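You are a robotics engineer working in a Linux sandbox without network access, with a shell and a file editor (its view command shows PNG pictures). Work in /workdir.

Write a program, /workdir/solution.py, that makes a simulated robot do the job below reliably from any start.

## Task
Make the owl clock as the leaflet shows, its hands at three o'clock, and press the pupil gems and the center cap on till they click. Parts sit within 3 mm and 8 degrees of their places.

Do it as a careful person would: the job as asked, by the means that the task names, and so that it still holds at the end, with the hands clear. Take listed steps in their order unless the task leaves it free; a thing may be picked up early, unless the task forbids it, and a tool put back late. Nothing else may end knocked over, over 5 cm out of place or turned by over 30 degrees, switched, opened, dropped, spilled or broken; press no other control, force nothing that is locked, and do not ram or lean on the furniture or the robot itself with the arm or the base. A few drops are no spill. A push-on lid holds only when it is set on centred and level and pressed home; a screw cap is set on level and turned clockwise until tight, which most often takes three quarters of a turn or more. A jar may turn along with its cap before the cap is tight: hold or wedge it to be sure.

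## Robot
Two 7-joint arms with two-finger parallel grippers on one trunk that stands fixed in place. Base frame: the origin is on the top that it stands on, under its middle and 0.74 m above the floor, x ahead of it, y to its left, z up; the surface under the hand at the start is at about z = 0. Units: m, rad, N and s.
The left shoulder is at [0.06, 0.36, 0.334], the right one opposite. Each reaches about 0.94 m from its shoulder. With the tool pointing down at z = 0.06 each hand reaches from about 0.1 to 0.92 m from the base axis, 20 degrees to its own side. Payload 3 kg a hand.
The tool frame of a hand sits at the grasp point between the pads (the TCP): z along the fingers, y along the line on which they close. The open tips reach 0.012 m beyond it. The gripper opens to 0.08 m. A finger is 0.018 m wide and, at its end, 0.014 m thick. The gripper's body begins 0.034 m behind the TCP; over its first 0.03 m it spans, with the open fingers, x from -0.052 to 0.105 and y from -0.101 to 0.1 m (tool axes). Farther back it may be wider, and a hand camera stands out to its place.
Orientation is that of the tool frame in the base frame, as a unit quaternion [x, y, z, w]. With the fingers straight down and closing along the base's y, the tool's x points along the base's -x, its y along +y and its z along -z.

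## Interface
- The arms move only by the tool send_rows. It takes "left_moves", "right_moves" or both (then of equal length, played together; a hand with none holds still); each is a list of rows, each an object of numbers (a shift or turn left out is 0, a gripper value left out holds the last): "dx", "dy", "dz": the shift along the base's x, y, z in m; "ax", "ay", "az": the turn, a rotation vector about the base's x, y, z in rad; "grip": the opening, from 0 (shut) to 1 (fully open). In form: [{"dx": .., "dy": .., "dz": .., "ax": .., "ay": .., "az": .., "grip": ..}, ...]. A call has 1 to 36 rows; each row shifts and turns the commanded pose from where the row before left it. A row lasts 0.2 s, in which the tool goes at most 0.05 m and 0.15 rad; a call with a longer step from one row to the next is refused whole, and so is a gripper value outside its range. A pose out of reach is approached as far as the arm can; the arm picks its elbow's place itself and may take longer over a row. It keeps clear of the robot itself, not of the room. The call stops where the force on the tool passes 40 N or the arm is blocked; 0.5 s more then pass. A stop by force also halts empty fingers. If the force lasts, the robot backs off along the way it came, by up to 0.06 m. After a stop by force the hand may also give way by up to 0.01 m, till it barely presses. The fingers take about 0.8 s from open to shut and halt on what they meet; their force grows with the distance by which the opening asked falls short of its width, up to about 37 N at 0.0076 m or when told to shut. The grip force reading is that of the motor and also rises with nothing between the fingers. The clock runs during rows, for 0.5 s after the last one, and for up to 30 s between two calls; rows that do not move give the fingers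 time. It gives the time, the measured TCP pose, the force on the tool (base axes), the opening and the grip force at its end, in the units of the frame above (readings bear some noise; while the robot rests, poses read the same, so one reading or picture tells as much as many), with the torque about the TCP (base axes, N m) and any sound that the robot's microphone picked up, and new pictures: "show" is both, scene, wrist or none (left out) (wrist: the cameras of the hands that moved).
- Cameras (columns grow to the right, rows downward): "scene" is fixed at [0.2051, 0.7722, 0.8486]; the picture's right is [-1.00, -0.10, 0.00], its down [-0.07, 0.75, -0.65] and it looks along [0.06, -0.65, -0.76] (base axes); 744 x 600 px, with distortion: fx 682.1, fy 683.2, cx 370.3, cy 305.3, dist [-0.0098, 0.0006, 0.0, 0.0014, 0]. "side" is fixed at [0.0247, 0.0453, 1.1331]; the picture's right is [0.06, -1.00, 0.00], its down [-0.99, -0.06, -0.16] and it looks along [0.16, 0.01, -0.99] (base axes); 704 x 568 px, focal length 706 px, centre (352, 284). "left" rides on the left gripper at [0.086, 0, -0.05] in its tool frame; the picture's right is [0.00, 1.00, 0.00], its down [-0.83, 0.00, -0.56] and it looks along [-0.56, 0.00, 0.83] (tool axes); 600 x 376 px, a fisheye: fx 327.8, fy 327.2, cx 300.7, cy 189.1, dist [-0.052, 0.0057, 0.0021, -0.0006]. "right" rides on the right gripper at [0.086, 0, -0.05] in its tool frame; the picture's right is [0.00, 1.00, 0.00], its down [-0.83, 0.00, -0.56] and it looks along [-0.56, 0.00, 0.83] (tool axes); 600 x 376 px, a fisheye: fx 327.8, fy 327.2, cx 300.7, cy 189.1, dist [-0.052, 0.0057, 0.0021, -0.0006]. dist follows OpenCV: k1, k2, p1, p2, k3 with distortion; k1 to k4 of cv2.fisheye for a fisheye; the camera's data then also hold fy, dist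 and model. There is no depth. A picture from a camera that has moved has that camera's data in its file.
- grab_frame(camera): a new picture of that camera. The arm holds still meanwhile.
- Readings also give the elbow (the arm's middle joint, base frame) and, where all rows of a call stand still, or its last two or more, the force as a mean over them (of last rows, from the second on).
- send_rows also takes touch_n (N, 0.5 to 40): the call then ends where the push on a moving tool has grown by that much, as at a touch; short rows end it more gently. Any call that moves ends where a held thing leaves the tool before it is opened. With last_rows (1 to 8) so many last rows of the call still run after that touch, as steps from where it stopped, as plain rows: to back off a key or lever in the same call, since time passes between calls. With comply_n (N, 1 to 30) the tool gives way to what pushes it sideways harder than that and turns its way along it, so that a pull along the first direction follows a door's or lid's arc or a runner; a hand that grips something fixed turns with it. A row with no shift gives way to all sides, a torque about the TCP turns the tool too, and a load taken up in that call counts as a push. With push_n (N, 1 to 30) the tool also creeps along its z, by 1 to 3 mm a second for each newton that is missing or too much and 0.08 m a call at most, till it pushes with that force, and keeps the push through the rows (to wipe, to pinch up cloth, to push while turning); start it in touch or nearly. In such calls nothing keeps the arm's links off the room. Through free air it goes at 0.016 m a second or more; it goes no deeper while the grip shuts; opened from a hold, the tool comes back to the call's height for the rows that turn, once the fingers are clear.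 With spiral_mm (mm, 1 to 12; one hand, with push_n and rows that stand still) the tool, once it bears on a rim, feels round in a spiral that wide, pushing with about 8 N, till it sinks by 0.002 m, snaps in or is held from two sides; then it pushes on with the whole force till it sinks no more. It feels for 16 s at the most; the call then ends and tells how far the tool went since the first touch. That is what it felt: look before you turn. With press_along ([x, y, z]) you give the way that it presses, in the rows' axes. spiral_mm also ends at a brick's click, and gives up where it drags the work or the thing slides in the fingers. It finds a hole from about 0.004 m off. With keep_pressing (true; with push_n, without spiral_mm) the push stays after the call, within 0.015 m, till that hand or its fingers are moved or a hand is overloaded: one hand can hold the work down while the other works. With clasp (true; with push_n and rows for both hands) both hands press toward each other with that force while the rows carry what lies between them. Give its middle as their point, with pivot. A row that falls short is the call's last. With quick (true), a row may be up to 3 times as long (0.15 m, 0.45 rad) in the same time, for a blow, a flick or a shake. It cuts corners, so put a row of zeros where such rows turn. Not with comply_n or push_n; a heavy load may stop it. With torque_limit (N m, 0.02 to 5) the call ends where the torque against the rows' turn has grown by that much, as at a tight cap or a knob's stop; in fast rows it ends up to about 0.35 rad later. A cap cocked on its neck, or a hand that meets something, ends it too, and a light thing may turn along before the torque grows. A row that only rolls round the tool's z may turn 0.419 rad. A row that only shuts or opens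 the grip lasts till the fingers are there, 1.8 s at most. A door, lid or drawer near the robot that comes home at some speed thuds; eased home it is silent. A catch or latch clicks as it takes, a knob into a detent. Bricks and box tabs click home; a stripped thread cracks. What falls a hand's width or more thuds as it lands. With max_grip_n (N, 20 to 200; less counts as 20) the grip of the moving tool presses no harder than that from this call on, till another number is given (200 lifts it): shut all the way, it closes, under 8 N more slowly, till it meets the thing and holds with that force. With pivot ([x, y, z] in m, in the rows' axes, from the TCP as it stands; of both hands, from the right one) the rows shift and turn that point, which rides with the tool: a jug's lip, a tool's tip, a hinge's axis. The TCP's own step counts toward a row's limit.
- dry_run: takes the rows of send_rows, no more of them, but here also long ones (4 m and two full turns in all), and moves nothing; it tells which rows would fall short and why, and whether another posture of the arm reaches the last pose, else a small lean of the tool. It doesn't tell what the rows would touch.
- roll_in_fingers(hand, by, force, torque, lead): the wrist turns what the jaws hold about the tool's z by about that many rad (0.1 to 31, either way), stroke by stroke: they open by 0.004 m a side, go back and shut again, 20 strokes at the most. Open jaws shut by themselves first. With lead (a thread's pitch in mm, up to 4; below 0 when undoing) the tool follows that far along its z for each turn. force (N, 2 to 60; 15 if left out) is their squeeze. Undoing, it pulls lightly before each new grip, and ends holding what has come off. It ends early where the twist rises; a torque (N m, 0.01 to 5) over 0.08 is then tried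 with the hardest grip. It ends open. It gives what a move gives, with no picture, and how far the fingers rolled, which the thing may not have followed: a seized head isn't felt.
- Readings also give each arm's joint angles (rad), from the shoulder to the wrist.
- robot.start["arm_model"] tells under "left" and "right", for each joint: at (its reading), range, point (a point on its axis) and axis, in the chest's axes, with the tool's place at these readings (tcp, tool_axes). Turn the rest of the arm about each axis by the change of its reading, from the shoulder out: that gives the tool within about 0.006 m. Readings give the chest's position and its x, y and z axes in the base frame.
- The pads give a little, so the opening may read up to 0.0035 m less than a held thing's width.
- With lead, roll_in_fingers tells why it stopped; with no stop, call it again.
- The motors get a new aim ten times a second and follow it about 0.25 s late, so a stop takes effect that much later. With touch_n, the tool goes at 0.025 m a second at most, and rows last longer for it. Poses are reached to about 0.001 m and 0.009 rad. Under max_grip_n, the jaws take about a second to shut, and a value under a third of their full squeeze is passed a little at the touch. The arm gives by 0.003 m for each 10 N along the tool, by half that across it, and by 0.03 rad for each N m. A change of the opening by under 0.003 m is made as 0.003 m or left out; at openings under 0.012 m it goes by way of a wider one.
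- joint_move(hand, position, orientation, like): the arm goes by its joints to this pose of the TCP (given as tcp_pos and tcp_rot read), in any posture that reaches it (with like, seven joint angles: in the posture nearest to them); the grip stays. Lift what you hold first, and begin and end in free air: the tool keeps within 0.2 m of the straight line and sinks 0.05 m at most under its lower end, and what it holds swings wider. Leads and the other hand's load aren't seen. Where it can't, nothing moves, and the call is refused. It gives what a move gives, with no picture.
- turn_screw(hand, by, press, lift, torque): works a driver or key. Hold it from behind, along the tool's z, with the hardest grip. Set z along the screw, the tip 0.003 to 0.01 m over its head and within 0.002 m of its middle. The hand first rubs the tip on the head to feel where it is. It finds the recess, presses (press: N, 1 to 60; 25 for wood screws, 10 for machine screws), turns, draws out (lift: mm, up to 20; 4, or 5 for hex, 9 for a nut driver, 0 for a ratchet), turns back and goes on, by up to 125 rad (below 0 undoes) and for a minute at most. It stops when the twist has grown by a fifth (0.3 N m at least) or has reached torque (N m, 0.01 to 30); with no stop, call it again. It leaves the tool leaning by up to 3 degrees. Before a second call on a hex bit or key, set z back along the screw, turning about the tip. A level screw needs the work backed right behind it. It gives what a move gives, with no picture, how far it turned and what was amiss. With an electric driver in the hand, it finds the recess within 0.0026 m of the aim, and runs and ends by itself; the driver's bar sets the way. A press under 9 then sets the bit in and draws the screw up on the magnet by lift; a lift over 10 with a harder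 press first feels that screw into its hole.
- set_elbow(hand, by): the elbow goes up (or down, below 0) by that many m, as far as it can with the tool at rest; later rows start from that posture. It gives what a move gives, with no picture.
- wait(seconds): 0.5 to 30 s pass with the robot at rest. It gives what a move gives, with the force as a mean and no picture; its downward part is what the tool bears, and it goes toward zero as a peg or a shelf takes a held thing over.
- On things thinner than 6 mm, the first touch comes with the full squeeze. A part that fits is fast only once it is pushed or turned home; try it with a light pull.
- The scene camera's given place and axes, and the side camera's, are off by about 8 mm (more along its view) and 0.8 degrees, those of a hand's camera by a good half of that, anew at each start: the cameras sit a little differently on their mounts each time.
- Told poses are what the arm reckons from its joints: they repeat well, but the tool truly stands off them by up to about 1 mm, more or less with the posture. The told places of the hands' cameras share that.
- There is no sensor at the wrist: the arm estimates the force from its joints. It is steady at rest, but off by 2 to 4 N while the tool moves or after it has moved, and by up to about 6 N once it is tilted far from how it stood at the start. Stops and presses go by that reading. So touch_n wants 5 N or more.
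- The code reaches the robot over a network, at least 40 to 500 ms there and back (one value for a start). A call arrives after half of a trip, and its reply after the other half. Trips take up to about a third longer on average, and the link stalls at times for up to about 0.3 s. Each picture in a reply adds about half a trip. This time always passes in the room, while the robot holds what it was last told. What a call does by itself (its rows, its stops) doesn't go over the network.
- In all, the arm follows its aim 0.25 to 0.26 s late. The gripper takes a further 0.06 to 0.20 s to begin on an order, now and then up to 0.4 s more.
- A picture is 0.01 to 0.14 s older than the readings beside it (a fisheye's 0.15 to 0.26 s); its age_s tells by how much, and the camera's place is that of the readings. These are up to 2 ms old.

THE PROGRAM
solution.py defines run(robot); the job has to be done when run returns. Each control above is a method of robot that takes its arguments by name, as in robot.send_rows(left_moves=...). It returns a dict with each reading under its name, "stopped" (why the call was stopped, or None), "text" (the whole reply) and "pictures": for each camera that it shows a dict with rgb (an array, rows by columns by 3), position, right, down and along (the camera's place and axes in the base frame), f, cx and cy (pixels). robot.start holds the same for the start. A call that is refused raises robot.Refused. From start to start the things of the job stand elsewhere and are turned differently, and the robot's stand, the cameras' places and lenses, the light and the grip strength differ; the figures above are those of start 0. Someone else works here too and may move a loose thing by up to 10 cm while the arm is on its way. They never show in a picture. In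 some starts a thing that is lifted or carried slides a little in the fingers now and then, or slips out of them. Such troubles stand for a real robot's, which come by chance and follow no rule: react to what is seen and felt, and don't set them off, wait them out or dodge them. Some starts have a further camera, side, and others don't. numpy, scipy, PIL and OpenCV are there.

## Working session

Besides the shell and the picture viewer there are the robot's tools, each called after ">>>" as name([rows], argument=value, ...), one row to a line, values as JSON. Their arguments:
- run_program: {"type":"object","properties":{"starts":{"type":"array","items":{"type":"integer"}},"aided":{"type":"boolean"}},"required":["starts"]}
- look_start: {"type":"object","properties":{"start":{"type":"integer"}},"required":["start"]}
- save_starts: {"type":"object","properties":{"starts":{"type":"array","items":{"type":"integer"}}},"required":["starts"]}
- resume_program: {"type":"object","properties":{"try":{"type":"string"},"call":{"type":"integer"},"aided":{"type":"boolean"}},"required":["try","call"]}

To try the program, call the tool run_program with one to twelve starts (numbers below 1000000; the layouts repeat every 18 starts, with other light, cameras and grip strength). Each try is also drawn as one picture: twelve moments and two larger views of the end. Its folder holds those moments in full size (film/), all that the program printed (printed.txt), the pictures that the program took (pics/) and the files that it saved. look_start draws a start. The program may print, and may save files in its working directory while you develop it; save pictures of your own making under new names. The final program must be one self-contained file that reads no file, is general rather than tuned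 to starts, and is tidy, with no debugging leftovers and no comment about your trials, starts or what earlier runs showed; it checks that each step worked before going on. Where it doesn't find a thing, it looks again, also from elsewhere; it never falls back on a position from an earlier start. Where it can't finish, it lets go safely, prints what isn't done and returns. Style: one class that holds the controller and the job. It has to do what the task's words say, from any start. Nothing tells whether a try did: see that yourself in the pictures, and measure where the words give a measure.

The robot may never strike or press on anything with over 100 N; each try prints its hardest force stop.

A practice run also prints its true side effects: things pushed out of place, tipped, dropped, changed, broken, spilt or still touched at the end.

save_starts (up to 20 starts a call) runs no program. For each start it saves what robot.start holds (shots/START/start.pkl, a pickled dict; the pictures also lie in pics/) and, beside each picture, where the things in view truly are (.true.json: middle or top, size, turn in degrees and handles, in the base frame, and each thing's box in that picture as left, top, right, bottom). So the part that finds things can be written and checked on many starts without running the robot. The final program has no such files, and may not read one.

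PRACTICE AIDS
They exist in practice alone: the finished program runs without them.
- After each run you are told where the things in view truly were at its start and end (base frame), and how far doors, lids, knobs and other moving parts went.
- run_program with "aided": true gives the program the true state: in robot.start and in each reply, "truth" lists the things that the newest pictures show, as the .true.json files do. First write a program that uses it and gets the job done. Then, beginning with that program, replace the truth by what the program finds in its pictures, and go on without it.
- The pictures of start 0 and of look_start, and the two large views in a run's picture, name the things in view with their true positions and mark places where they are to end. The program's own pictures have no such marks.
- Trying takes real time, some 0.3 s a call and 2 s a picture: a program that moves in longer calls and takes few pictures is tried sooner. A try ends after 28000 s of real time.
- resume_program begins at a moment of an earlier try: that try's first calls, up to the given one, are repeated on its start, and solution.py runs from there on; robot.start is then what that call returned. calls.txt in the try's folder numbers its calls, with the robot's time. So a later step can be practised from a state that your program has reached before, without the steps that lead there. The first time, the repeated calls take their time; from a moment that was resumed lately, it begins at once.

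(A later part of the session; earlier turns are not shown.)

View /tmp/v/a.png

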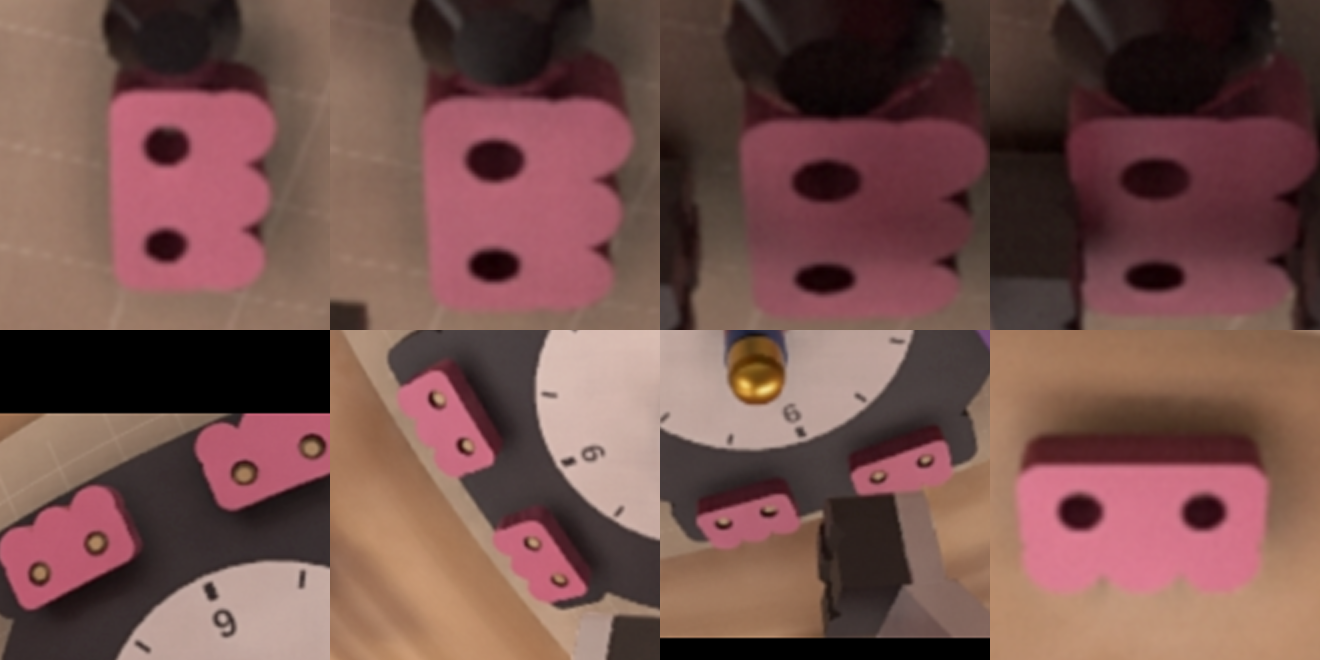

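```bash
cd /workdir && wc -l src/* && ls runs | tail -15 && cat src/10_head.py src/30_class.py src/45_shape.py
```

```text
   66 src/10_head.py
   26 src/30_class.py
   38 src/40_geom.py
  112 src/45_shape.py
  141 src/50_arm.py
  111 src/60_move.py
  170 src/70_see.py
  215 src/75_find.py
  164 src/80_plan.py
  145 src/82_look.py
  286 src/85_job.py
    4 src/99_run.py
 1478 total
028_start114
029_start114
030_start116
031_start116
032_start116
033_start116
034_start118
034_start119
034_start120
034_start123
034_start125
034_start126
034_start131
034_start132
034_start134
"""Builds the owl clock of the leaflet, part by part, with two arms and their hand cameras."""
from collections import namedtuple
from types import SimpleNamespace as Record

import cv2
import numpy as np
from scipy.optimize import least_squares
from scipy.sparse.csgraph import shortest_path
from scipy.spatial.transform import Rotation

MM = 0.001
UP = np.array([0.0, 0.0, 1.0])
HANDS = ("left", "right")

# The robot: tool axes with the fingers down, and the hand camera in the tool frame.
DOWN = np.diag([-1.0, 1.0, -1.0])
LENS = np.array([0.086, 0.0, -0.05])
GAZE = np.array([-0.562, 0.0, 0.827])
MOUNT_SLACK = np.array([3 * MM, 3 * MM, 6 * MM, 0.01, 0.01, 0.01])
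FULL_OPENING = 0.08
TIP, PAD = 12.3 * MM, 8.5 * MM
TIP_GAP, JAW_GAP, SQUEEZE, WALL = 2 * MM, 5 * MM, 1.2 * MM, 9 * MM
PUSH_FORCE, PRESS_FORCE = 12, 20
TRAVEL_HEIGHT = 0.115
AWKWARD, CRAMPED = 7, 100
HEADINGS, PITCHES = np.arange(16) * np.pi / 8, (-0.35, -0.15, 0, 0.15, 0.3, 0.5, 0.7, 0.8, 0.9)

# The room: where the leaflet, the front wall and its shelf begin, and how far the right wall and the parts
# may be from the board's middle.
LEAFLET_FOOT = 0.495
ROOM_DEPTH = 0.68
SHELF_FRONT, SHELF_BOTTOM = 0.37, 0.66
WALL_DISTANCE, TABLE_REACH = 0.71, 0.55
LEAFLET_WIDTH, LEAFLET_SLOPE = 0.42, 1.37
BOARD_TOP, DIAL_TOP = 0.009, 0.034
OWL_HOME = np.array([-0.034, 0.0, 0.0])
BOARD_COLOUR = np.array([1.088, 1.02, 0.9], np.float32)

# How far a thing's pose may be off, along and about x, y and z: if it lies flat, if it may lie any way,
# if it is on its pegs, and (in the tool's axes) if it has slid between the fingers.
FLAT = np.array([5 * MM, 5 * MM, 0.7 * MM, 0.003, 0.003, 0.2])
ANY_WAY = np.array([5 * MM, 5 * MM, 5 * MM, 0.2, 0.2, 0.2])
PEGGED = np.array([0.4 * MM, 0.4 * MM, 3 * MM, 0.02, 0.02, 0.15])
SLIDE = np.array([3 * MM, 0.2 * MM, 3 * MM, 0.01, 0.1, 0.01])

# Colours, in a plane of log RGB that leaves out brightness: hue and its spread in degrees, least and full strength,
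# and the difference between the channels below which a dark pixel counts less.
CHROMA = np.array([[0.816, 0.0], [-0.408, 0.707], [-0.408, -0.707]], np.float32)
COLOURS = {"purple": (-75, 22, 0.1, 0.28, 20), "pink": (-26, 17, 0.06, 0.2, 30), "orange": (33, 9, 0.5, 0.75, 20),
           "yellow": (53, 9, 0.35, 0.65, 20), "teal": (179, 18, 0.12, 0.32, 20), "red": (-2, 10, 0.22, 0.45, 20),
           "blue": (-145, 18, 0.1, 0.32, 12), "gold": (40, 18, 0.3, 0.9, 20)}

# The leaflet's steps, in order: the part, its place on the owl in mm (from the dial's middle, x toward the head,
# y to the left, z up), its turn in degrees, the top of its pegs, and whether it is pressed till it clicks.
PLATE = -0.4
Step = namedtuple("Step", "name place turn peg click", defaults=(0, 8.3, False))
STEPS = (
    Step("wing", (13.9, 75.45, PLATE), -2), Step("wing", (13.9, -75.45, PLATE), 2),
    Step("foot", (-73.2, 30, PLATE)), Step("foot", (-73.2, -30, PLATE)),
    Step("beak", (72.5, 0, PLATE)),
    Step("yellow eye", (109.1, 34, PLATE), peg=17.3), Step("teal eye", (109.1, -34, PLATE), peg=17.3),
    Step("gem", (109.1, 34, PLATE + 9), peg=17.3, click=True), Step("gem", (109.1, -34, PLATE + 9), peg=17.3, click=True),
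    Step("hour hand", (0, 0, 0.8), -90, 28), Step("minute hand", (0, 0, 9.8), 0, 28),
    Step("cap", (0, 0, 18.8), peg=28, click=True),
)
POINTERS = ("hour hand", "minute hand")


class OwlClock:
    """Moves the arms, reads the pictures and does the job."""

    def __init__(self, robot):
        self.robot = robot
        self.state = robot.start
        self.random = np.random.default_rng(0)
        self.arms = {hand: self.arm_model(hand) for hand in HANDS}
        self.aim = {hand: self.tool(hand) for hand in HANDS}
        self.mount = {hand: np.zeros(6) for hand in HANDS}
        self.active = None
        self.owl = None
        self.berth = None
        self.leaflet = (-1.0, 1.0)
        self.wall = -0.53
        self.gains = {hand: np.ones(3, np.float32) for hand in HANDS}
        self.body = self.owl_shape()
        self.kinds = self.part_shapes()
        self.board = None
        self.parts = []
        self.held = None
        self.clicked = False
        self.failures = []
        self.doubted = []

    # ------------------------------------------------------------------ shapes, built of convex solids

    @staticmethod
    def circle(radius, x=0.0, y=0.0, count=40):
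        angle = np.arange(count) * 2 * np.pi / count
        return np.c_[np.cos(angle), np.sin(angle)] * radius + [x, y]

    @staticmethod
    def box(x0, x1, y0, y1):
        return np.array([[x0, y0], [x1, y0], [x1, y1], [x0, y1]], float)

    @staticmethod
    def solid(outline, *levels):
        """The corners, in metres, of an outline given in millimetres at these heights."""
        return np.vstack([np.c_[outline, np.full(len(outline), level)] for level in levels]) * MM

    @staticmethod
    def cloud(solids):
        """Points along the edges of these solids."""
        return np.vstack([np.linspace(corners, np.roll(corners, 1, 0), 1 + 70 // len(corners), False).reshape(-1, 3)
                          for corners in solids])

    @staticmethod
    def lattice(*values):
        """Every combination of these values, one in a row."""
        return np.stack(np.meshgrid(*values, indexing="ij"), -1).reshape(-1, len(values))

    def plan_view(self, solids, pose, cell, corner, shape):
        """The cells of a grid (rows along x, columns along y) that these solids cover."""
        mask = np.zeros(shape, np.uint8)
        for solid in solids:
            cells = (self.placed(pose, solid)[:, 1::-1] - corner[::-1]) / cell
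            cv2.fillConvexPoly(mask, cv2.convexHull(np.round(8 * cells).astype(np.int32)), 1, shift=3)
        return mask

    def fingers(self, opening):
        """Both fingers in the tool frame, each as a tip and a shank."""
        gap = opening / 2 / MM
        tip = np.vstack([self.solid(self.box(-9, 9, gap, gap + 12), 10), self.solid(self.box(-10, 10, gap, gap + 18), -10)])
        shank = np.vstack([self.solid(self.box(-10, 10, gap + 3, gap + 18), -10), self.solid(self.box(-11, 11, gap + 3, gap + 27), -45)])
        return [solid * [1, side, 1] for solid in (tip, shank) for side in (1, -1)]

    def owl_shape(self):
        """The body as layers of (look, solids), about the dial's middle, with x toward the head."""
        circle, box, solid = self.circle, self.box, self.solid

        def peg(x, y, height):
            return np.vstack([solid(circle(2.9, x, y, 16), PLATE, height - 1.5), solid(circle(1.4, x, y, 16), height)])

        ear = np.vstack([[[143, 38], [120, 71]], circle(3, 157.4, 68.7, 12)])
        branch = np.vstack([circle(6, x, y, 16) for x in (-84.9, -71) for y in (53.9, -53.9)])
        plate = [circle([95.4, 91.8], 10, 0, 72), [[60, 70], [143, 71.5], [143, -71.5], [60, -70]], ear, ear * [1, -1], branch]
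        ticks = [solid(box(45.1, 49.9, -half, half), 0) @ self.turn(z=hour * np.pi / 6)
                 for hour, half in enumerate([1.25, 0.75, 0.75] * 4)]
        pegs = [peg(78, 0, 8.3), peg(67, 0, 8.3)] + [
            peg(x, side * y, height) for side in (1, -1)
            for x, y, height in ((109.1, 34, 17.3), (35.9, 74.7, 8.3), (-8.1, 76.2, 8.3), (-73.2, 39, 8.3), (-73.2, 21, 8.3))]
        return [("dark", [solid(outline, PLATE - 9, PLATE) for outline in plate]), ("light", [solid(circle(52.1, count=72), 0)]),
                ("dark", ticks), ("light", pegs), ("dark", [solid(circle(5.9), 0, 0.8), peg(0, 0, 28)])]

    def part_shapes(self):
        """The kinds of part, each about the middle of its holes at its underside, as it lies on the owl.

        A grip is a pair of opposite places on the part's side, in millimetres; a rough one only serves to move it about,
        as does the one across its faces. A small part has a blind hole; a sided one has another outline when upside down.
        """
        circle, solid = self.circle, self.solid

        def kind(look, solids, holes, grips, face=None, rough=(), round=False, small=False, sided=False):
            model = [(look, face or solids)]
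            model += [("black" if small else "dark", [solid(circle(3.35, *at, 24), level) for at in holes])
                      for level in (-0.1, 9)[:2 - small]]
            cloud = self.cloud(face or solids)
            plan = self.plan_view(face or solids, np.eye(4), MM, (-0.06, -0.06), (120, 120))
            middle = np.r_[(np.argwhere(plan).mean(0) - 60) * MM, cloud[:, 2].mean()]
            walls = [[np.linspace([*place, 0.5], [*place, 8.5], 10) for place in grip] for grip in (*grips, *rough)]
            walls += [[np.linspace([0, -4, level], [0, 4, level], 10) for level in (0, 9)]] * (not small)
            return Record(look=look, solids=solids, model=model, cloud=cloud, skin=self.cloud(solids), middle=middle,
                          area=plan.sum() * MM ** 2, walls=np.array(walls) * MM, true_grips=len(grips),
                          round=round, small=small, sided=sided)

        def across(radius):
            return [(place, -place) for place in circle(radius, count=16)[:8]]

        def clock_hand(look, root, tip):
            blade = [[5, root], [tip - 6, 3], [tip, 0], [tip - 6, -3], [5, -root]]
            return kind(look, [solid(circle(9), 0, 9), solid(blade, 0, 1.6)], [(0, 0)], across(8.6)[1::2],
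                        rough=across(9.2)[::2], sided=True)

        def eye(look):
            return kind(look, [solid(circle(26), 0, 9)], [(0, 0)], across(26), [solid(circle(20), 9)], round=True)

        cos, sin = circle(1, count=64).T
        wing = np.c_[53.85 * cos - 4, sin * (15.8 + 4.7 * cos)]
        foot = [np.vstack([circle(4, x, y, 16) for x in (4, -5) for y in (14, -14)])] + [circle(6.3, -8.9, y, 24) for y in (-11.8, 0, 11.8)]
        askew = [((-3.1 + x, y), (-3.1 - x, -y)) for x, side in ((13.5, 5), (11.6, 15.4), (8.8, 17.5), (4.7, 18.6)) for y in (side, -side)]
        beak = [[16.25, 0], [9.5, 11.75], [1.6, 11.75], [-18.15, 0], [1.6, -11.75], [9.5, -11.75]]
        gem = np.vstack([solid(circle(radius), level) for radius, level in ((8.8, 0), (9.2, 8.7), (5, 13.1))])
        cap = np.vstack([solid(circle(radius), level) for radius, level in ((7.8, 0), (7.8, 8.8), (7, 12.2), (4.8, 13.5), (2, 14.4))])
        return {
            "wing": kind("purple", [solid(wing, 0, 9)], [(22, 0), (-22, 0)], [((8, 16.45), (8, -16.45))],
                         rough=[((-16, 14.4), (-16, -14.4)), ((28, 15), (28, -15))]),
            "foot": kind("pink", [solid(outline, 0, 9) for outline in foot], [(0, 9), (0, -9)],
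                         [((8, 0), (-15.2, 0)), ((-3, 18), (-3, -18))], rough=askew),
            "beak": kind("orange", [solid(beak, 0, 9)], [(5.5, 0), (-5.5, 0)],
                         [((5.5, 11.75), (5.5, -11.75))], rough=[((9.5, 11.75), (-3, -9)), ((9.5, -11.75), (-3, 9))]),
            "yellow eye": eye("yellow"), "teal eye": eye("teal"),
            "hour hand": clock_hand("red", 3.7, 30), "minute hand": clock_hand("blue", 3.2, 44),
            "cap": kind("gold", [cap], [(0, 0)], across(8), round=True, small=True, sided=True),
            "gem": kind("dark", [gem], [(0, 0)], across(9.2), round=True, small=True, sided=True),
        }
```

```bash
cd /workdir && cat src/80_plan.py
```

```text
    # ------------------------------------------------------------------ choosing a grasp

    def seat(self, step):
        """Where a step's part belongs, in the owl's frame."""
        return self.pose(np.array(step.place) * MM, self.turn(z=np.radians(step.turn)))

    @staticmethod
    def stances(heading, pitch, roll=0.0):
        """Tool poses at the origin, fingers down, turned by these angles; a pitch above 0 lifts the camera."""
        angles = np.column_stack(np.broadcast_arrays(heading, roll, pitch))
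        poses = np.tile(np.eye(4), (len(angles), 1, 1))
        poses[:, :3, :3] = Rotation.from_euler("ZXY", angles).as_matrix() @ DOWN
        return poses

    def terrain(self, middle, but=None, cell=MM, half=0.18):
        """A map of the heights round a place, with all that is known but one part."""
        corner, shape = middle[:2] - half, (round(2 * half / cell),) * 2
        x, y = np.mgrid[:shape[0], :shape[1]] * cell + corner[:, None, None]
        heights = np.where((y > self.leaflet[0]) & (y < self.leaflet[1]), np.maximum(x - LEAFLET_FOOT, 0) * LEAFLET_SLOPE, 0)
        things = [(self.board.solids, self.board.pose)] + [(solids, self.owl) for _, solids in (self.body[0], *self.body[-2:])]
        for solids, pose in things + [(part.kind.solids, part.pose) for part in self.parts if part is not but]:
            for solid in solids:
                heights = np.maximum(heights, self.plan_view([solid], pose, cell, corner, shape) * self.placed(pose, solid)[:, 2].max())
        return Record(corner=corner, cell=cell, heights=heights.astype(np.float32))

    def headroom(self, terrain, poses, points, margin):
        """For each pose, the least height of these points over all that lies within a margin of them."""
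        size = 2 * round(margin / terrain.cell) + 1
        heights = cv2.dilate(terrain.heights, cv2.getStructuringElement(cv2.MORPH_ELLIPSE, (size, size)))
        points = points @ poses[:, :3, :3].transpose(0, 2, 1) + poses[:, None, :3, 3]
        cells = np.clip(np.round((points[..., :2] - terrain.corner) / terrain.cell).astype(int), 0, len(heights) - 1)
        return (points[..., 2] - heights[cells[..., 0], cells[..., 1]]).min(1)

    def gripper_room(self, terrain, poses, widths):
        """How far the gripper could sink from each pose, with its fingers round a part of that width."""
        across = [-9, -4.5, 0, 4.5, 9]
        finger = np.vstack([self.lattice(across, [-3, 1, 5, 9, 12], [TIP / MM]), self.lattice(across, [-3, 8, 18], [-10]),
                            self.lattice([-11, 0, 11], [0, 14, 27], [-32])]) * MM
        fingers = finger + (np.reshape(widths, (-1, 1, 1)) / 2 + JAW_GAP) * np.array([0, 1, 0])
        body = np.vstack([self.lattice(np.linspace(-32, 32, 5), np.linspace(-101, 101, 14), [-34]),
                          self.lattice([-52], [-40, -20, 0, 20, 40], [-55]), self.lattice([72, 88, 105], [-20, 0, 20], [-36])]) * MM
        return np.minimum(self.headroom(terrain, poses, np.concatenate([fingers, fingers * [1, -1, 1]], 1), 2 * MM),
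                          self.headroom(terrain, poses, body, 7 * MM) - 1.5 * MM)

    def grasps(self, part):
        """Ways to hold a part where it lies, cheapest first; an exact one holds it truly enough to set it on its seat."""
        kind = part.kind
        walls = self.placed(part.pose, np.concatenate([kind.walls, kind.walls[:, ::-1]]))
        levellings, lifts = [0] if part.flat else [0, 0.35, 0.7], [0, MM, 2 * MM]
        grip, pitch, slide, levelling, lift = self.lattice(range(len(walls)), PITCHES, np.array([0, 4, -4, 7, -7]) * MM, levellings, lifts).T
        walls = walls[grip.astype(int)]
        span = walls[:, 1, 0] - walls[:, 0, 0]
        widths = np.linalg.norm(span, axis=1)
        slant, heading = np.arcsin(np.clip(span[:, 2] / widths, -1, 1)), np.arctan2(-span[:, 0], span[:, 1])
        poses = self.stances(heading, pitch, slant * (1 - levelling))
        corner = np.c_[np.sign(pitch) * -PAD * np.minimum(np.abs(pitch) / 0.8, 1) + slide, 0 * pitch, np.full(len(grip), TIP)]
        depth = np.maximum(WALL / 2 - TIP_GAP - PAD * np.abs(np.sin(pitch)) * (1 - np.abs(pitch)), 0.6 * WALL * np.sin(self.lean(part.pose)))
        poses[:, :3, 3] = walls.mean((1, 2)) - UP * depth[:, None] - np.einsum("nij,nj->ni", poses[:, :3, :3], corner)
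        poses[:, 2, 3] += np.maximum(0.8 * TIP_GAP - self.gripper_room(self.terrain(part.pose[:3, 3], part), poses, widths), 0) + lift

        def local(points):
            return (points - poses[:, None, :3, 3]) @ poses[:, :3, :3]

        pad = local(walls.reshape(len(grip), -1, 3))
        held = ((np.abs(pad[..., 0]) < PAD) & (pad[..., 2] < TIP - MM)).reshape(len(grip), 2, -1).mean(2).min(1)
        skin = np.abs(local(self.placed(part.pose, kind.skin)) - [0, 0, TIP - 0.03])
        fouled = ((skin[..., 0] < PAD + 1.2 * MM) & (skin[..., 2] < 0.0305) & (skin[..., 1] > widths[:, None] / 2 + 3.5 * MM)).any(1)
        true = grip % len(kind.walls) < kind.true_grips
        costs = 1.5 * np.abs(pitch) + 150 * np.abs(slide) + 5 * np.maximum(0.7 - held, 0) + np.abs(slant) * (1 + 4 * levelling) + 200 * lift + ~true
        costs[fouled | (held < 0.35) | (np.abs(slant) > 0.7)] = np.inf
        variants = len(levellings) * len(lifts)
        best = costs.reshape(-1, variants).argmin(1) + np.arange(0, len(grip), variants)
        best = best[np.argsort(costs[best])][:np.isfinite(costs[best]).sum()]
        exact = true & (np.abs(pitch) < 0.36) & (np.abs(slide) < 5 * MM) & part.flat
        return [Record(pose=poses[k], width=widths[k], cost=costs[k], true=true[k], exact=exact[k],
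                       hold=np.linalg.inv(poses[k]) @ self.moved(part.pose, (0, 0, 0), -slant[k] * levelling[k] * self.turn(z=heading[k])[:, 0]))
                for k in best]

    def way_out(self, part, tool):
        """The least level shift after which a held part can rise without catching under the owl or what is on it."""
        shifts = np.vstack([self.solid(self.circle(far, count=16), 0) for far in (0, 3, 6, 10, 15, 22, 30, 42, 56)])
        terrain = self.terrain(part.pose[:3, 3], part)
        room = self.headroom(terrain, np.array([self.moved(part.pose, shift) for shift in shifts]), part.kind.skin, 3.5 * MM)
        caught = (part.pose[2, 3] - room > DIAL_TOP - 4 * MM) & (part.pose[2, 3] < DIAL_TOP - WALL)
        fouled = self.gripper_room(terrain, np.array([self.moved(tool, shift) for shift in shifts]), part.width) < -3 * MM
        costs = np.linalg.norm(shifts, axis=1) + caught + 0.03 * ((room < -2 * MM) | fouled)
        return shifts[costs.argmin()] * caught[0]

    @staticmethod
    def retreat(pose):
        """The way back from a tool pose, for a unit of height: up between the jaws, and backward too if the tool lies low."""
        way = UP - pose[:3, 1] * pose[2, 1] - 0.45 * pose[:3, 2] * [1, 1, 0] * (pose[2, 2] > -0.75)
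        return way / way[2]

    def ways(self, hand, options):
        """The options (each with a tool pose and a cost) that an arm can come down to, easiest first."""
        if not options:
            return []
        poses = np.array([option.pose for option in options])
        low, strain = self.postures(hand, poses)
        poses[:, :3, 3] += [self.retreat(pose) * max(0.06, TRAVEL_HEIGHT - pose[2, 3]) for pose in poses]
        high, arrived = self.solve(hand, poses, low, 15)
        strain = np.where(arrived, np.maximum(strain, self.strain(hand, high)), np.inf)
        ways = [Record(**vars(option), hand=hand, above=high[k], total=option.cost + strain[k] + self.setbacks(hand, option.pose))
                for k, option in enumerate(options) if strain[k] < CRAMPED]
        return sorted(ways, key=lambda way: way.total)

    def seatings(self, part, grasp, step):
        """Tool poses that set a part, held so, on its seat."""
        seat = self.owl @ self.seat(step)
        poses = np.array([seat @ self.pose(axes=self.turn(z=turn)) @ np.linalg.inv(grasp.hold) for turn in (HEADINGS if part.kind.round else [0])])
        room = self.gripper_room(self.terrain(seat[:3, 3], part), poses, grasp.width)
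        return [Record(pose=pose, cost=0.1 * (1 + pose[0, 0])) for pose in poses[room > 0.2 * TIP_GAP]]

    def clearings(self, part):
        """A few roomy places on the board, in easy reach, where the part can be laid down, with their maps."""
        terrain = self.terrain(self.board.pose[:3, 3], part, 4 * MM, 0.36)
        room = cv2.distanceTransform((np.abs(terrain.heights - self.board.pose[2, 3]) < MM).astype(np.uint8), cv2.DIST_L2, 5) * 4 * MM
        x, y = np.mgrid[:len(room), :len(room)] * 4 * MM + terrain.corner[:, None, None]
        reach = np.linalg.norm(part.kind.skin, axis=1).max()
        worth, places = np.minimum(room, reach + 0.035) - 0.15 * np.abs(x - 0.33) - 0.04 * np.abs(y), []
        for _ in range(2):
            at = np.unravel_index(worth.argmax(), worth.shape)
            places.append(np.array([x[at], y[at], self.board.pose[2, 3]]))
            worth[np.hypot(x - x[at], y - y[at]) < 0.08] = -1
        return [(place, self.terrain(place, part)) for place in places]

    def layings(self, part, grasp, step, clearings):
        """Tool poses that lay a part, held so, on the board: face up if it can be, and turned much as on the owl."""
        heading, pitch = self.lattice(HEADINGS, PITCHES).T
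        poses = self.stances(heading, pitch)
        lying = poses @ grasp.hold
        lean = np.arccos(np.clip(lying[:, 2, 2], -1, 1))
        askew = np.abs(np.angle(np.exp(1j * (np.arctan2(lying[:, 1, 0], lying[:, 0, 0]) - self.heading(self.owl @ self.seat(step))))))
        costs = 3 * lean + 5 * (lean > 0.9) + 0.3 * np.abs(pitch) + 0.2 * askew * (not part.kind.round) + 0.1 * (1 + poses[:, 0, 0])
        lowest = (part.kind.skin @ lying[:, 2, :3].T).min(0) + lying[:, 2, 3]
        options = []
        for place, terrain in clearings:
            poses[:, :3, 3] = place - np.c_[lying[:, :2, 3], lowest]
            drop = -np.minimum(self.gripper_room(terrain, poses, grasp.width) - 0.3 * TIP_GAP,
                               self.headroom(terrain, poses @ grasp.hold, part.kind.skin, 8 * MM))
            options += [Record(pose=self.moved(poses[k], UP * drop[k]), cost=costs[k] + 200 * drop[k]) for k in np.flatnonzero(drop < 7 * MM)]
        return sorted(options, key=lambda option: option.cost)[:16]

    def plan(self, part, step, detour):
        """The easiest grasp that takes the part to its seat or, at the cost `detour`, to a better place on the board."""
        grasps, clearings, best, least = self.grasps(part), self.clearings(part), None, np.inf
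        for batch in (grasps[first:first + 24] for first in range(0, len(grasps), 24)):
            picks = [way for hand in HANDS if batch[0].cost < least for way in self.ways(hand, batch)]
            for pick in sorted(picks, key=lambda pick: pick.total + 0.3 * (pick.hand != self.active))[:8]:
                for final in (True, False)[not pick.exact:]:
                    cost = pick.total + 0.3 * (pick.hand != self.active) + detour * (not final)
                    if cost + 0.15 < least:
                        options = self.seatings(part, pick, step) if final else self.layings(part, pick, step, clearings)
                        cost += min((way.total for way in self.ways(pick.hand, options)), default=np.inf)
                        if cost < least:
                            best, least = Record(**vars(pick), final=final), cost
        return best

    def setbacks(self, hand, pose):
        """An added cost for poses like those that this arm failed to reach."""
        return 3 * sum(arm == hand and np.linalg.norm(self.offset(failed, pose) * [1, 1, 1, 0.15, 0.15, 0.15]) < 0.04
                       for arm, failed in self.failures)
```

```bash
cd /workdir && cat src/85_job.py
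```

```text
    # ------------------------------------------------------------------ handling a part

    def approach(self, hand, goal, stride=0.02, touch=12):
        """Moves on till a touch, and makes up for part of what the tool stood off."""
        self.aim[hand] = self.moved(self.aim[hand], 0.6 * self.offset(self.aim[hand], self.tool(hand))[:3])
        return self.glide(hand, goal, stride, touch_n=touch)

    def push(self, hand, force, **options):
        self.send(hand, [{}] * 14, push_n=force, press_along=(-UP).tolist(), **options)

    def holding(self):
        return self.held is not None and abs(self.opening(self.active) + SQUEEZE - self.held.width) < 4 * MM

    def pick(self, part, grasp):
        """Takes the part, watching it on the way down, and lifts it; true if it is held as planned.

        A rough grip isn't shut all the way: a part that doesn't stay in it is then only turned, not shot away.
        """
        hand = grasp.hand
        if not self.reach(grasp):
            return False
        self.jaws(hand, grasp.width + 2 * JAW_GAP)
        planned, back, pictures = part.pose, self.retreat(grasp.pose), []
        slack = FLAT if part.flat else ANY_WAY * [1, 1, 0.4, 0.15, 0.15, 1]
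        for height in (0.06, 0.025, 0):
            goal = self.moved(part.pose @ np.linalg.inv(planned) @ grasp.pose, back * height)
            if not (self.approach(hand, goal) if pictures else self.glide(hand, goal)):
                return False
            pictures.append(self.snap(hand))
            fit = self.fit_part(part, self.pose([*part.pose[:2, 3], planned[2, 3]], planned[:3, :3]), pictures, slack, (12, 6, 3, 2))
            if fit.shares[-1] < (0.5 if part.flat else 0.35) and height:
                return False
            part.pose = fit.pose
        steady = slack * [1, 1, 0.01 if part.flat else 1, 3, 3, 1]
        before = self.fit_part(part, part.pose, pictures[-1:], steady, (4, 2))
        self.jaws(hand, 0 if grasp.true else grasp.width - 6 * MM)
        picture = self.snap(hand)
        if picture.opening < (4 * MM if grasp.true else grasp.width - 4.5 * MM):
            self.let_go(hand, grasp.width)
            return False
        inward = np.linalg.inv(picture.tool)
        self.held, part.width, part.hold = part, picture.opening + SQUEEZE, inward @ part.pose if part.flat else grasp.hold
        after = self.fit_part(part, picture.tool @ part.hold, [picture], steady, (8, 5, 3, 2))
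        if min(before.support, after.support) > 0.4:
            part.hold = inward @ self.moved(after.pose, part.pose[:3, 3] - before.pose[:3, 3])
        part.sight = inward @ self.fit_part(part, after.pose, [picture], SLIDE, (3, 2), picture.tool[:3, :3]).pose
        out = self.way_out(part, picture.tool)
        if out.any():
            self.glide(hand, self.moved(self.aim[hand], out + UP * 1.5 * MM), 0.005)
        self.glide(hand, self.moved(self.aim[hand], back * 0.03), 0.01)
        self.glide(hand, self.moved(self.aim[hand], back * max(TRAVEL_HEIGHT - self.aim[hand][2, 3], 0)), 0.025)
        return self.holding() and abs(part.width - grasp.width) < 3 * MM

    def let_go(self, hand, width):
        """Stops bearing down, opens the fingers a little from this width and lifts them clear."""
        if self.held:
            self.held.pose, self.held = self.tool(hand) @ self.held.hold, None
        self.glide(hand, self.moved(self.aim[hand], UP * max(self.offset(self.aim[hand], self.tool(hand))[2], 0)))
        self.jaws(hand, width + 2 * JAW_GAP)
        self.glide(hand, self.moved(self.aim[hand], UP * 0.049), 0.025)

    def follow_hold(self, picture):
        """Measures whether the held part has slid in the fingers, and takes that into account; true if it has.

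        Of a gem or the cap only two short edges show between the fingers, so both must have moved.
        """
        part = self.held
        expected, axes = picture.tool @ part.sight, picture.tool[:3, :3]
        if part.kind.small:
            misses = self.fit_part(part, expected, [picture], SLIDE / 100, (4,), axes).misses
            if (misses < 2.5).sum() > 0.3 * len(misses):
                return False
        fit = self.fit_part(part, expected, [picture], SLIDE, (14, 8, 4, 2), axes)
        sight = np.linalg.inv(picture.tool) @ fit.pose
        ray = (part.sight[:3, 3] - LENS) / np.linalg.norm(part.sight[:3, 3] - LENS)
        slid = self.offset(self.moved(part.sight, part.sight[:3, :3] @ part.kind.middle), self.moved(sight, sight[:3, :3] @ part.kind.middle))
        plain = np.r_[slid[:3] - 0.65 * ray * (ray @ slid[:3]), slid[3:] * part.kind.area ** 0.5 * 0.4]
        if fit.support < 0.55 or np.linalg.norm(plain) < 0.9 * MM:
            return False
        part.hold, part.sight = sight @ np.linalg.inv(part.sight) @ part.hold, sight
        return True

    def lay(self, step):
        """Lays the held part down on a clear place of the board or, failing that, on whatever is under it."""
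        hand, part = self.active, self.held
        for _ in range(5):
            ways = self.ways(hand, self.layings(part, part, step, self.clearings(part))) if self.holding() else []
            if ways and self.reach(ways[0]) and self.holding():
                picture = self.snap(hand)
                if not self.follow_hold(picture) and self.glide(hand, self.moved(ways[0].pose, UP * 0.05), 0.02):
                    self.approach(hand, self.moved(ways[0].pose, UP * 0.01))
                    self.approach(hand, self.moved(ways[0].pose, -UP * 2 * MM), 0.003, 6)
                    if self.offset(ways[0].pose, self.tool(hand))[2] < 8 * MM:
                        break
                    self.failures.append((hand, ways[0].pose))
        else:
            if self.holding():
                self.approach(hand, self.moved(self.aim[hand], UP * (TIP - self.aim[hand][2, 3])), touch=8)
        self.let_go(hand, part.width)

    def put_on(self, step):
        """Sets the held part on its pegs, pushes it home and lets go; true if it went there."""
        hand, part = self.active, self.held
        for _ in range(1 if part.kind.small else 4):
            ways = self.ways(hand, self.seatings(part, part, step)) if self.holding() else []
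            if ways and self.reach(ways[0]) and self.insert(step, np.linalg.inv(self.owl) @ ways[0].pose @ part.hold):
                self.let_go(hand, part.width)
                return True
        return False

    def insert(self, step, seat):
        """Lines the held part up with a seat on the owl, by eye and if need be by feel, and pushes it down there."""
        hand, part, pictures = self.active, self.held, []
        entry = step.peg * MM - seat[2, 3]

        def tool(height):
            return self.moved(self.owl @ seat @ np.linalg.inv(part.hold), UP * height)

        def short():
            return self.offset(tool(0), self.tool(hand))[2]

        for height in (0.05, entry + 0.014):
            if not self.glide(hand, tool(height), 0.02) or not self.holding():
                return False
            pictures.append(self.snap(hand))
            if self.follow_hold(pictures[-1]) and part.kind.small:
                return False
            if not self.fit_owl(pictures, self.owl):
                self.find_owl()
                return False
        self.clicked = False
        for height in (entry + 0.007, entry + 0.002):
            if not self.approach(hand, tool(height)) and (self.state["stopped"] or not self.holding()):
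                return False
        if self.approach(hand, tool(3.5 * MM), 0.003, 10):
            self.approach(hand, tool(-1.5 * MM), 0.0015, 10)
        for again in (False, True):
            if again and self.holding() and short() > 4 * MM and not self.clicked:
                self.push(hand, PUSH_FORCE, spiral_mm=3.5)
            if self.holding() and not (self.clicked if step.click else short() < 2 * MM):
                self.push(hand, PRESS_FORCE if step.click and short() < 4.5 * MM else PUSH_FORCE)
        if self.holding() and (self.clicked or short() < 2.5 * MM):
            return True
        self.glide(hand, self.moved(self.aim[hand], UP * (entry + 0.015)), 0.015)
        return False

    def hover(self, place, headings):
        """Brings a hand over a place, fingers down and with one of these headings; its pose at that place, or None."""
        poses = self.stances(headings, 0)
        poses[:, :3, 3] = place
        options = [Record(pose=pose, cost=0.1 * (1 + pose[0, 0])) for pose in poses]
        ways = [way for hand in HANDS for way in self.ways(hand, options)]
        way = min(ways, key=lambda way: way.total + (way.hand != self.active), default=None)
        return way.pose if way and self.reach(way) else None

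    def press(self, part, step):
        """Presses a part on its seat with the shut fingertips; true if it clicks or, pressed hard, stands as low as it should."""
        pose = self.hover(self.placed(self.owl @ self.seat(step), UP * (part.kind.skin[:, 2].max() + TIP)), HEADINGS)
        if pose is None:
            return False
        hand = self.active
        self.jaws(hand, 0)
        self.approach(hand, self.moved(pose, UP * 8 * MM))
        self.approach(hand, self.moved(pose, -UP * 4 * MM), 0.003, 8)
        for force in (PUSH_FORCE, PRESS_FORCE, PRESS_FORCE + 5):
            if not self.clicked and self.offset(pose, self.tool(hand))[2] > -2 * MM:
                self.push(hand, force)
        home = abs(self.offset(pose, self.tool(hand))[2]) < 1.8 * MM
        self.glide(hand, self.moved(self.aim[hand], UP * 0.049), 0.025)
        return self.clicked or home

    def guide(self, place, headings, width, moves):
        """Grips an upright hub or shaft from above, takes it through these shifts and turns, and lets go."""
        pose = self.hover(place, headings)
        if pose is not None:
            self.jaws(self.active, width + 2 * JAW_GAP)
            if self.glide(self.active, self.moved(pose, UP * 0.035), 0.02) and self.approach(self.active, pose):
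                self.jaws(self.active, 0)
                all(self.glide(self.active, self.moved(pose, shift, UP * turn), 0.005, touch_n=20) for shift, turn in moves)
            self.let_go(self.active, width)

    def set_time(self):
        """Turns the clock hands that are on the shaft, by the flats of their hubs, till they point where they should."""
        stack = [part for step in STEPS for part in self.parts if part.step is step and not any(step.place[:2])]
        pointers, pictures = [part for part in stack if part.name in POINTERS], []
        for _ in range(10 * bool(pointers)):
            pictures = list(filter(None, [self.look(self.owl[:3, 3], 0.18, unlike=pictures, slant=0.15)]))
            if not pictures or not all([self.seated(part, part.step, pictures[0]) for part in pointers]):
                continue
            part = next((part for part in pointers if abs(part.askew) > 0.07), None)
            if part is None:
                break
            headings = self.heading(part.pose) + part.askew + HEADINGS[1::2]
            if part is not pointers[-1]:
                headings = headings[np.abs(np.cos(headings - self.heading(pointers[-1].pose) - pointers[-1].askew)) > 0.85]
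            lift = UP * 1.5 * MM * (part is stack[-1])
            self.guide(self.placed(part.pose, UP * (3.3 * MM + TIP)), headings, 18 * MM, [(lift, 0), (lift, -np.clip(part.askew, -1, 1))])

    def make_room(self, points):
        """Slides the owl a little by its shaft, if it overhangs these points, to leave them and the loose parts free."""
        cell, corner = 2 * MM, self.owl[:2, 3] - 0.5
        gaps = cv2.distanceTransform(1 - self.plan_view(self.body[0][1], self.owl, cell, corner, (500, 500)), cv2.DIST_L2, 5) * cell

        def gap(points, shift):
            cells = np.clip((points[:, :2] - shift[:2] - corner) / cell, 0, 499).astype(int)
            return min(gaps[cells[:, 0], cells[:, 1]].min(), 0.025)

        skins = [self.placed(part.pose, part.kind.skin) for part in self.parts if not part.step]
        home = (self.placed(self.board.pose, OWL_HOME) - self.owl[:3, 3]) * [1, 1, 0]
        shifts = home + np.vstack([self.solid(self.circle(far, count=16), 0) for far in (0, 14, 27, 40)])
        shift = max(shifts[shifts[:, 0] < home[0] + 0.016],
                    key=lambda shift: 3 * gap(points, shift) + sum(gap(skin, shift) for skin in skins) - 0.1 * np.linalg.norm(shift - home))
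        overhangs = gap(points, 0 * shift) < 0.012 and points[:, 2].min() < DIAL_TOP - WALL
        if not overhangs or np.linalg.norm(shift) < 0.012 or self.find_owl() is None:
            return False
        self.guide(self.placed(self.owl, UP * (20 * MM + TIP)), HEADINGS, 8 * MM, [(shift, 0)])
        found = self.find_owl() is not None
        self.berth, self.doubted = self.owl[:3, 3], []
        return found

    # ------------------------------------------------------------------ the job

    def do_step(self, step):
        """Brings one part to its seat, by way of the board if need be; true once it is seen there."""
        near, detour = self.owl[:3, 3], 2.0
        for _ in range(20):
            if not self.loose(step.name):
                self.search(step.name, near)
            if not self.loose(step.name):
                return False
            goal = self.placed(self.owl, self.seat(step)[:3, 3])
            part = min(self.loose(step.name), key=lambda part: np.linalg.norm(part.pose[:3, 3] - goal))
            found = self.inspect(part)
            grasp = self.plan(part, step, detour) if found else None
            if grasp is None or grasp.total > AWKWARD:
                strayed = np.linalg.norm(self.owl[:2, 3] - self.berth[:2]) > 0.012
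                if (found or strayed) and self.make_room(self.placed(part.pose, part.kind.skin)):
                    grasp = None
            picked = grasp and self.pick(part, grasp)
            if grasp and not picked:
                self.failures.append((grasp.hand, grasp.pose))
            if picked and grasp.final and self.put_on(step):
                fast = not step.click or self.clicked or self.press(part, step) or self.press(part, step)
                if fast and self.confirm(part, step):
                    return True
            elif self.held:
                self.lay(step)
                detour += 2
            near = part.pose[:3, 3]
        return False

    def unseated(self):
        """The parts that were put on, but that views from several sides don't show truly on their seats."""
        unseen, pictures = [part for part in self.parts if part.step], []
        for turn in range(6):
            if unseen:
                place = self.placed(self.owl, [0.02, 0, 0]) if turn < 3 else unseen[0].pose[:3, 3]
                pictures += filter(None, [self.look(place, 0.2, unlike=pictures, slant=0.5)])
                unseen = [part for part in unseen if turn < 2 or not self.seated(part, part.step, *pictures[-3:])]
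        return unseen

    def mend(self):
        """Looks the clock over, puts on anew what has come off the short pegs, and gives the steps that are not done."""
        unseated = self.unseated()
        for _ in range(2):
            bare = [part for part in unseated if part.step.peg * MM < WALL]
            for part in bare:
                step, part.step = part.step, None
                self.do_step(step)
            unseated = self.unseated() if bare else unseated
        done = [part.step for part in self.parts
                if part.step and abs(part.askew) < 0.12 and all(part is not other for other in unseated)]
        return [step for step in STEPS if step not in done]

    def build(self):
        """Does the leaflet's steps in their order, checks the clock and takes the hands away."""
        if self.survey():
            for step in STEPS:
                if not self.do_step(step):
                    break
                self.set_time()
        left = self.mend()
        print("Not done: " + ", ".join(step.name for step in left) if left else "The owl clock is made.")
        for hand in HANDS:
            self.park(hand)
```

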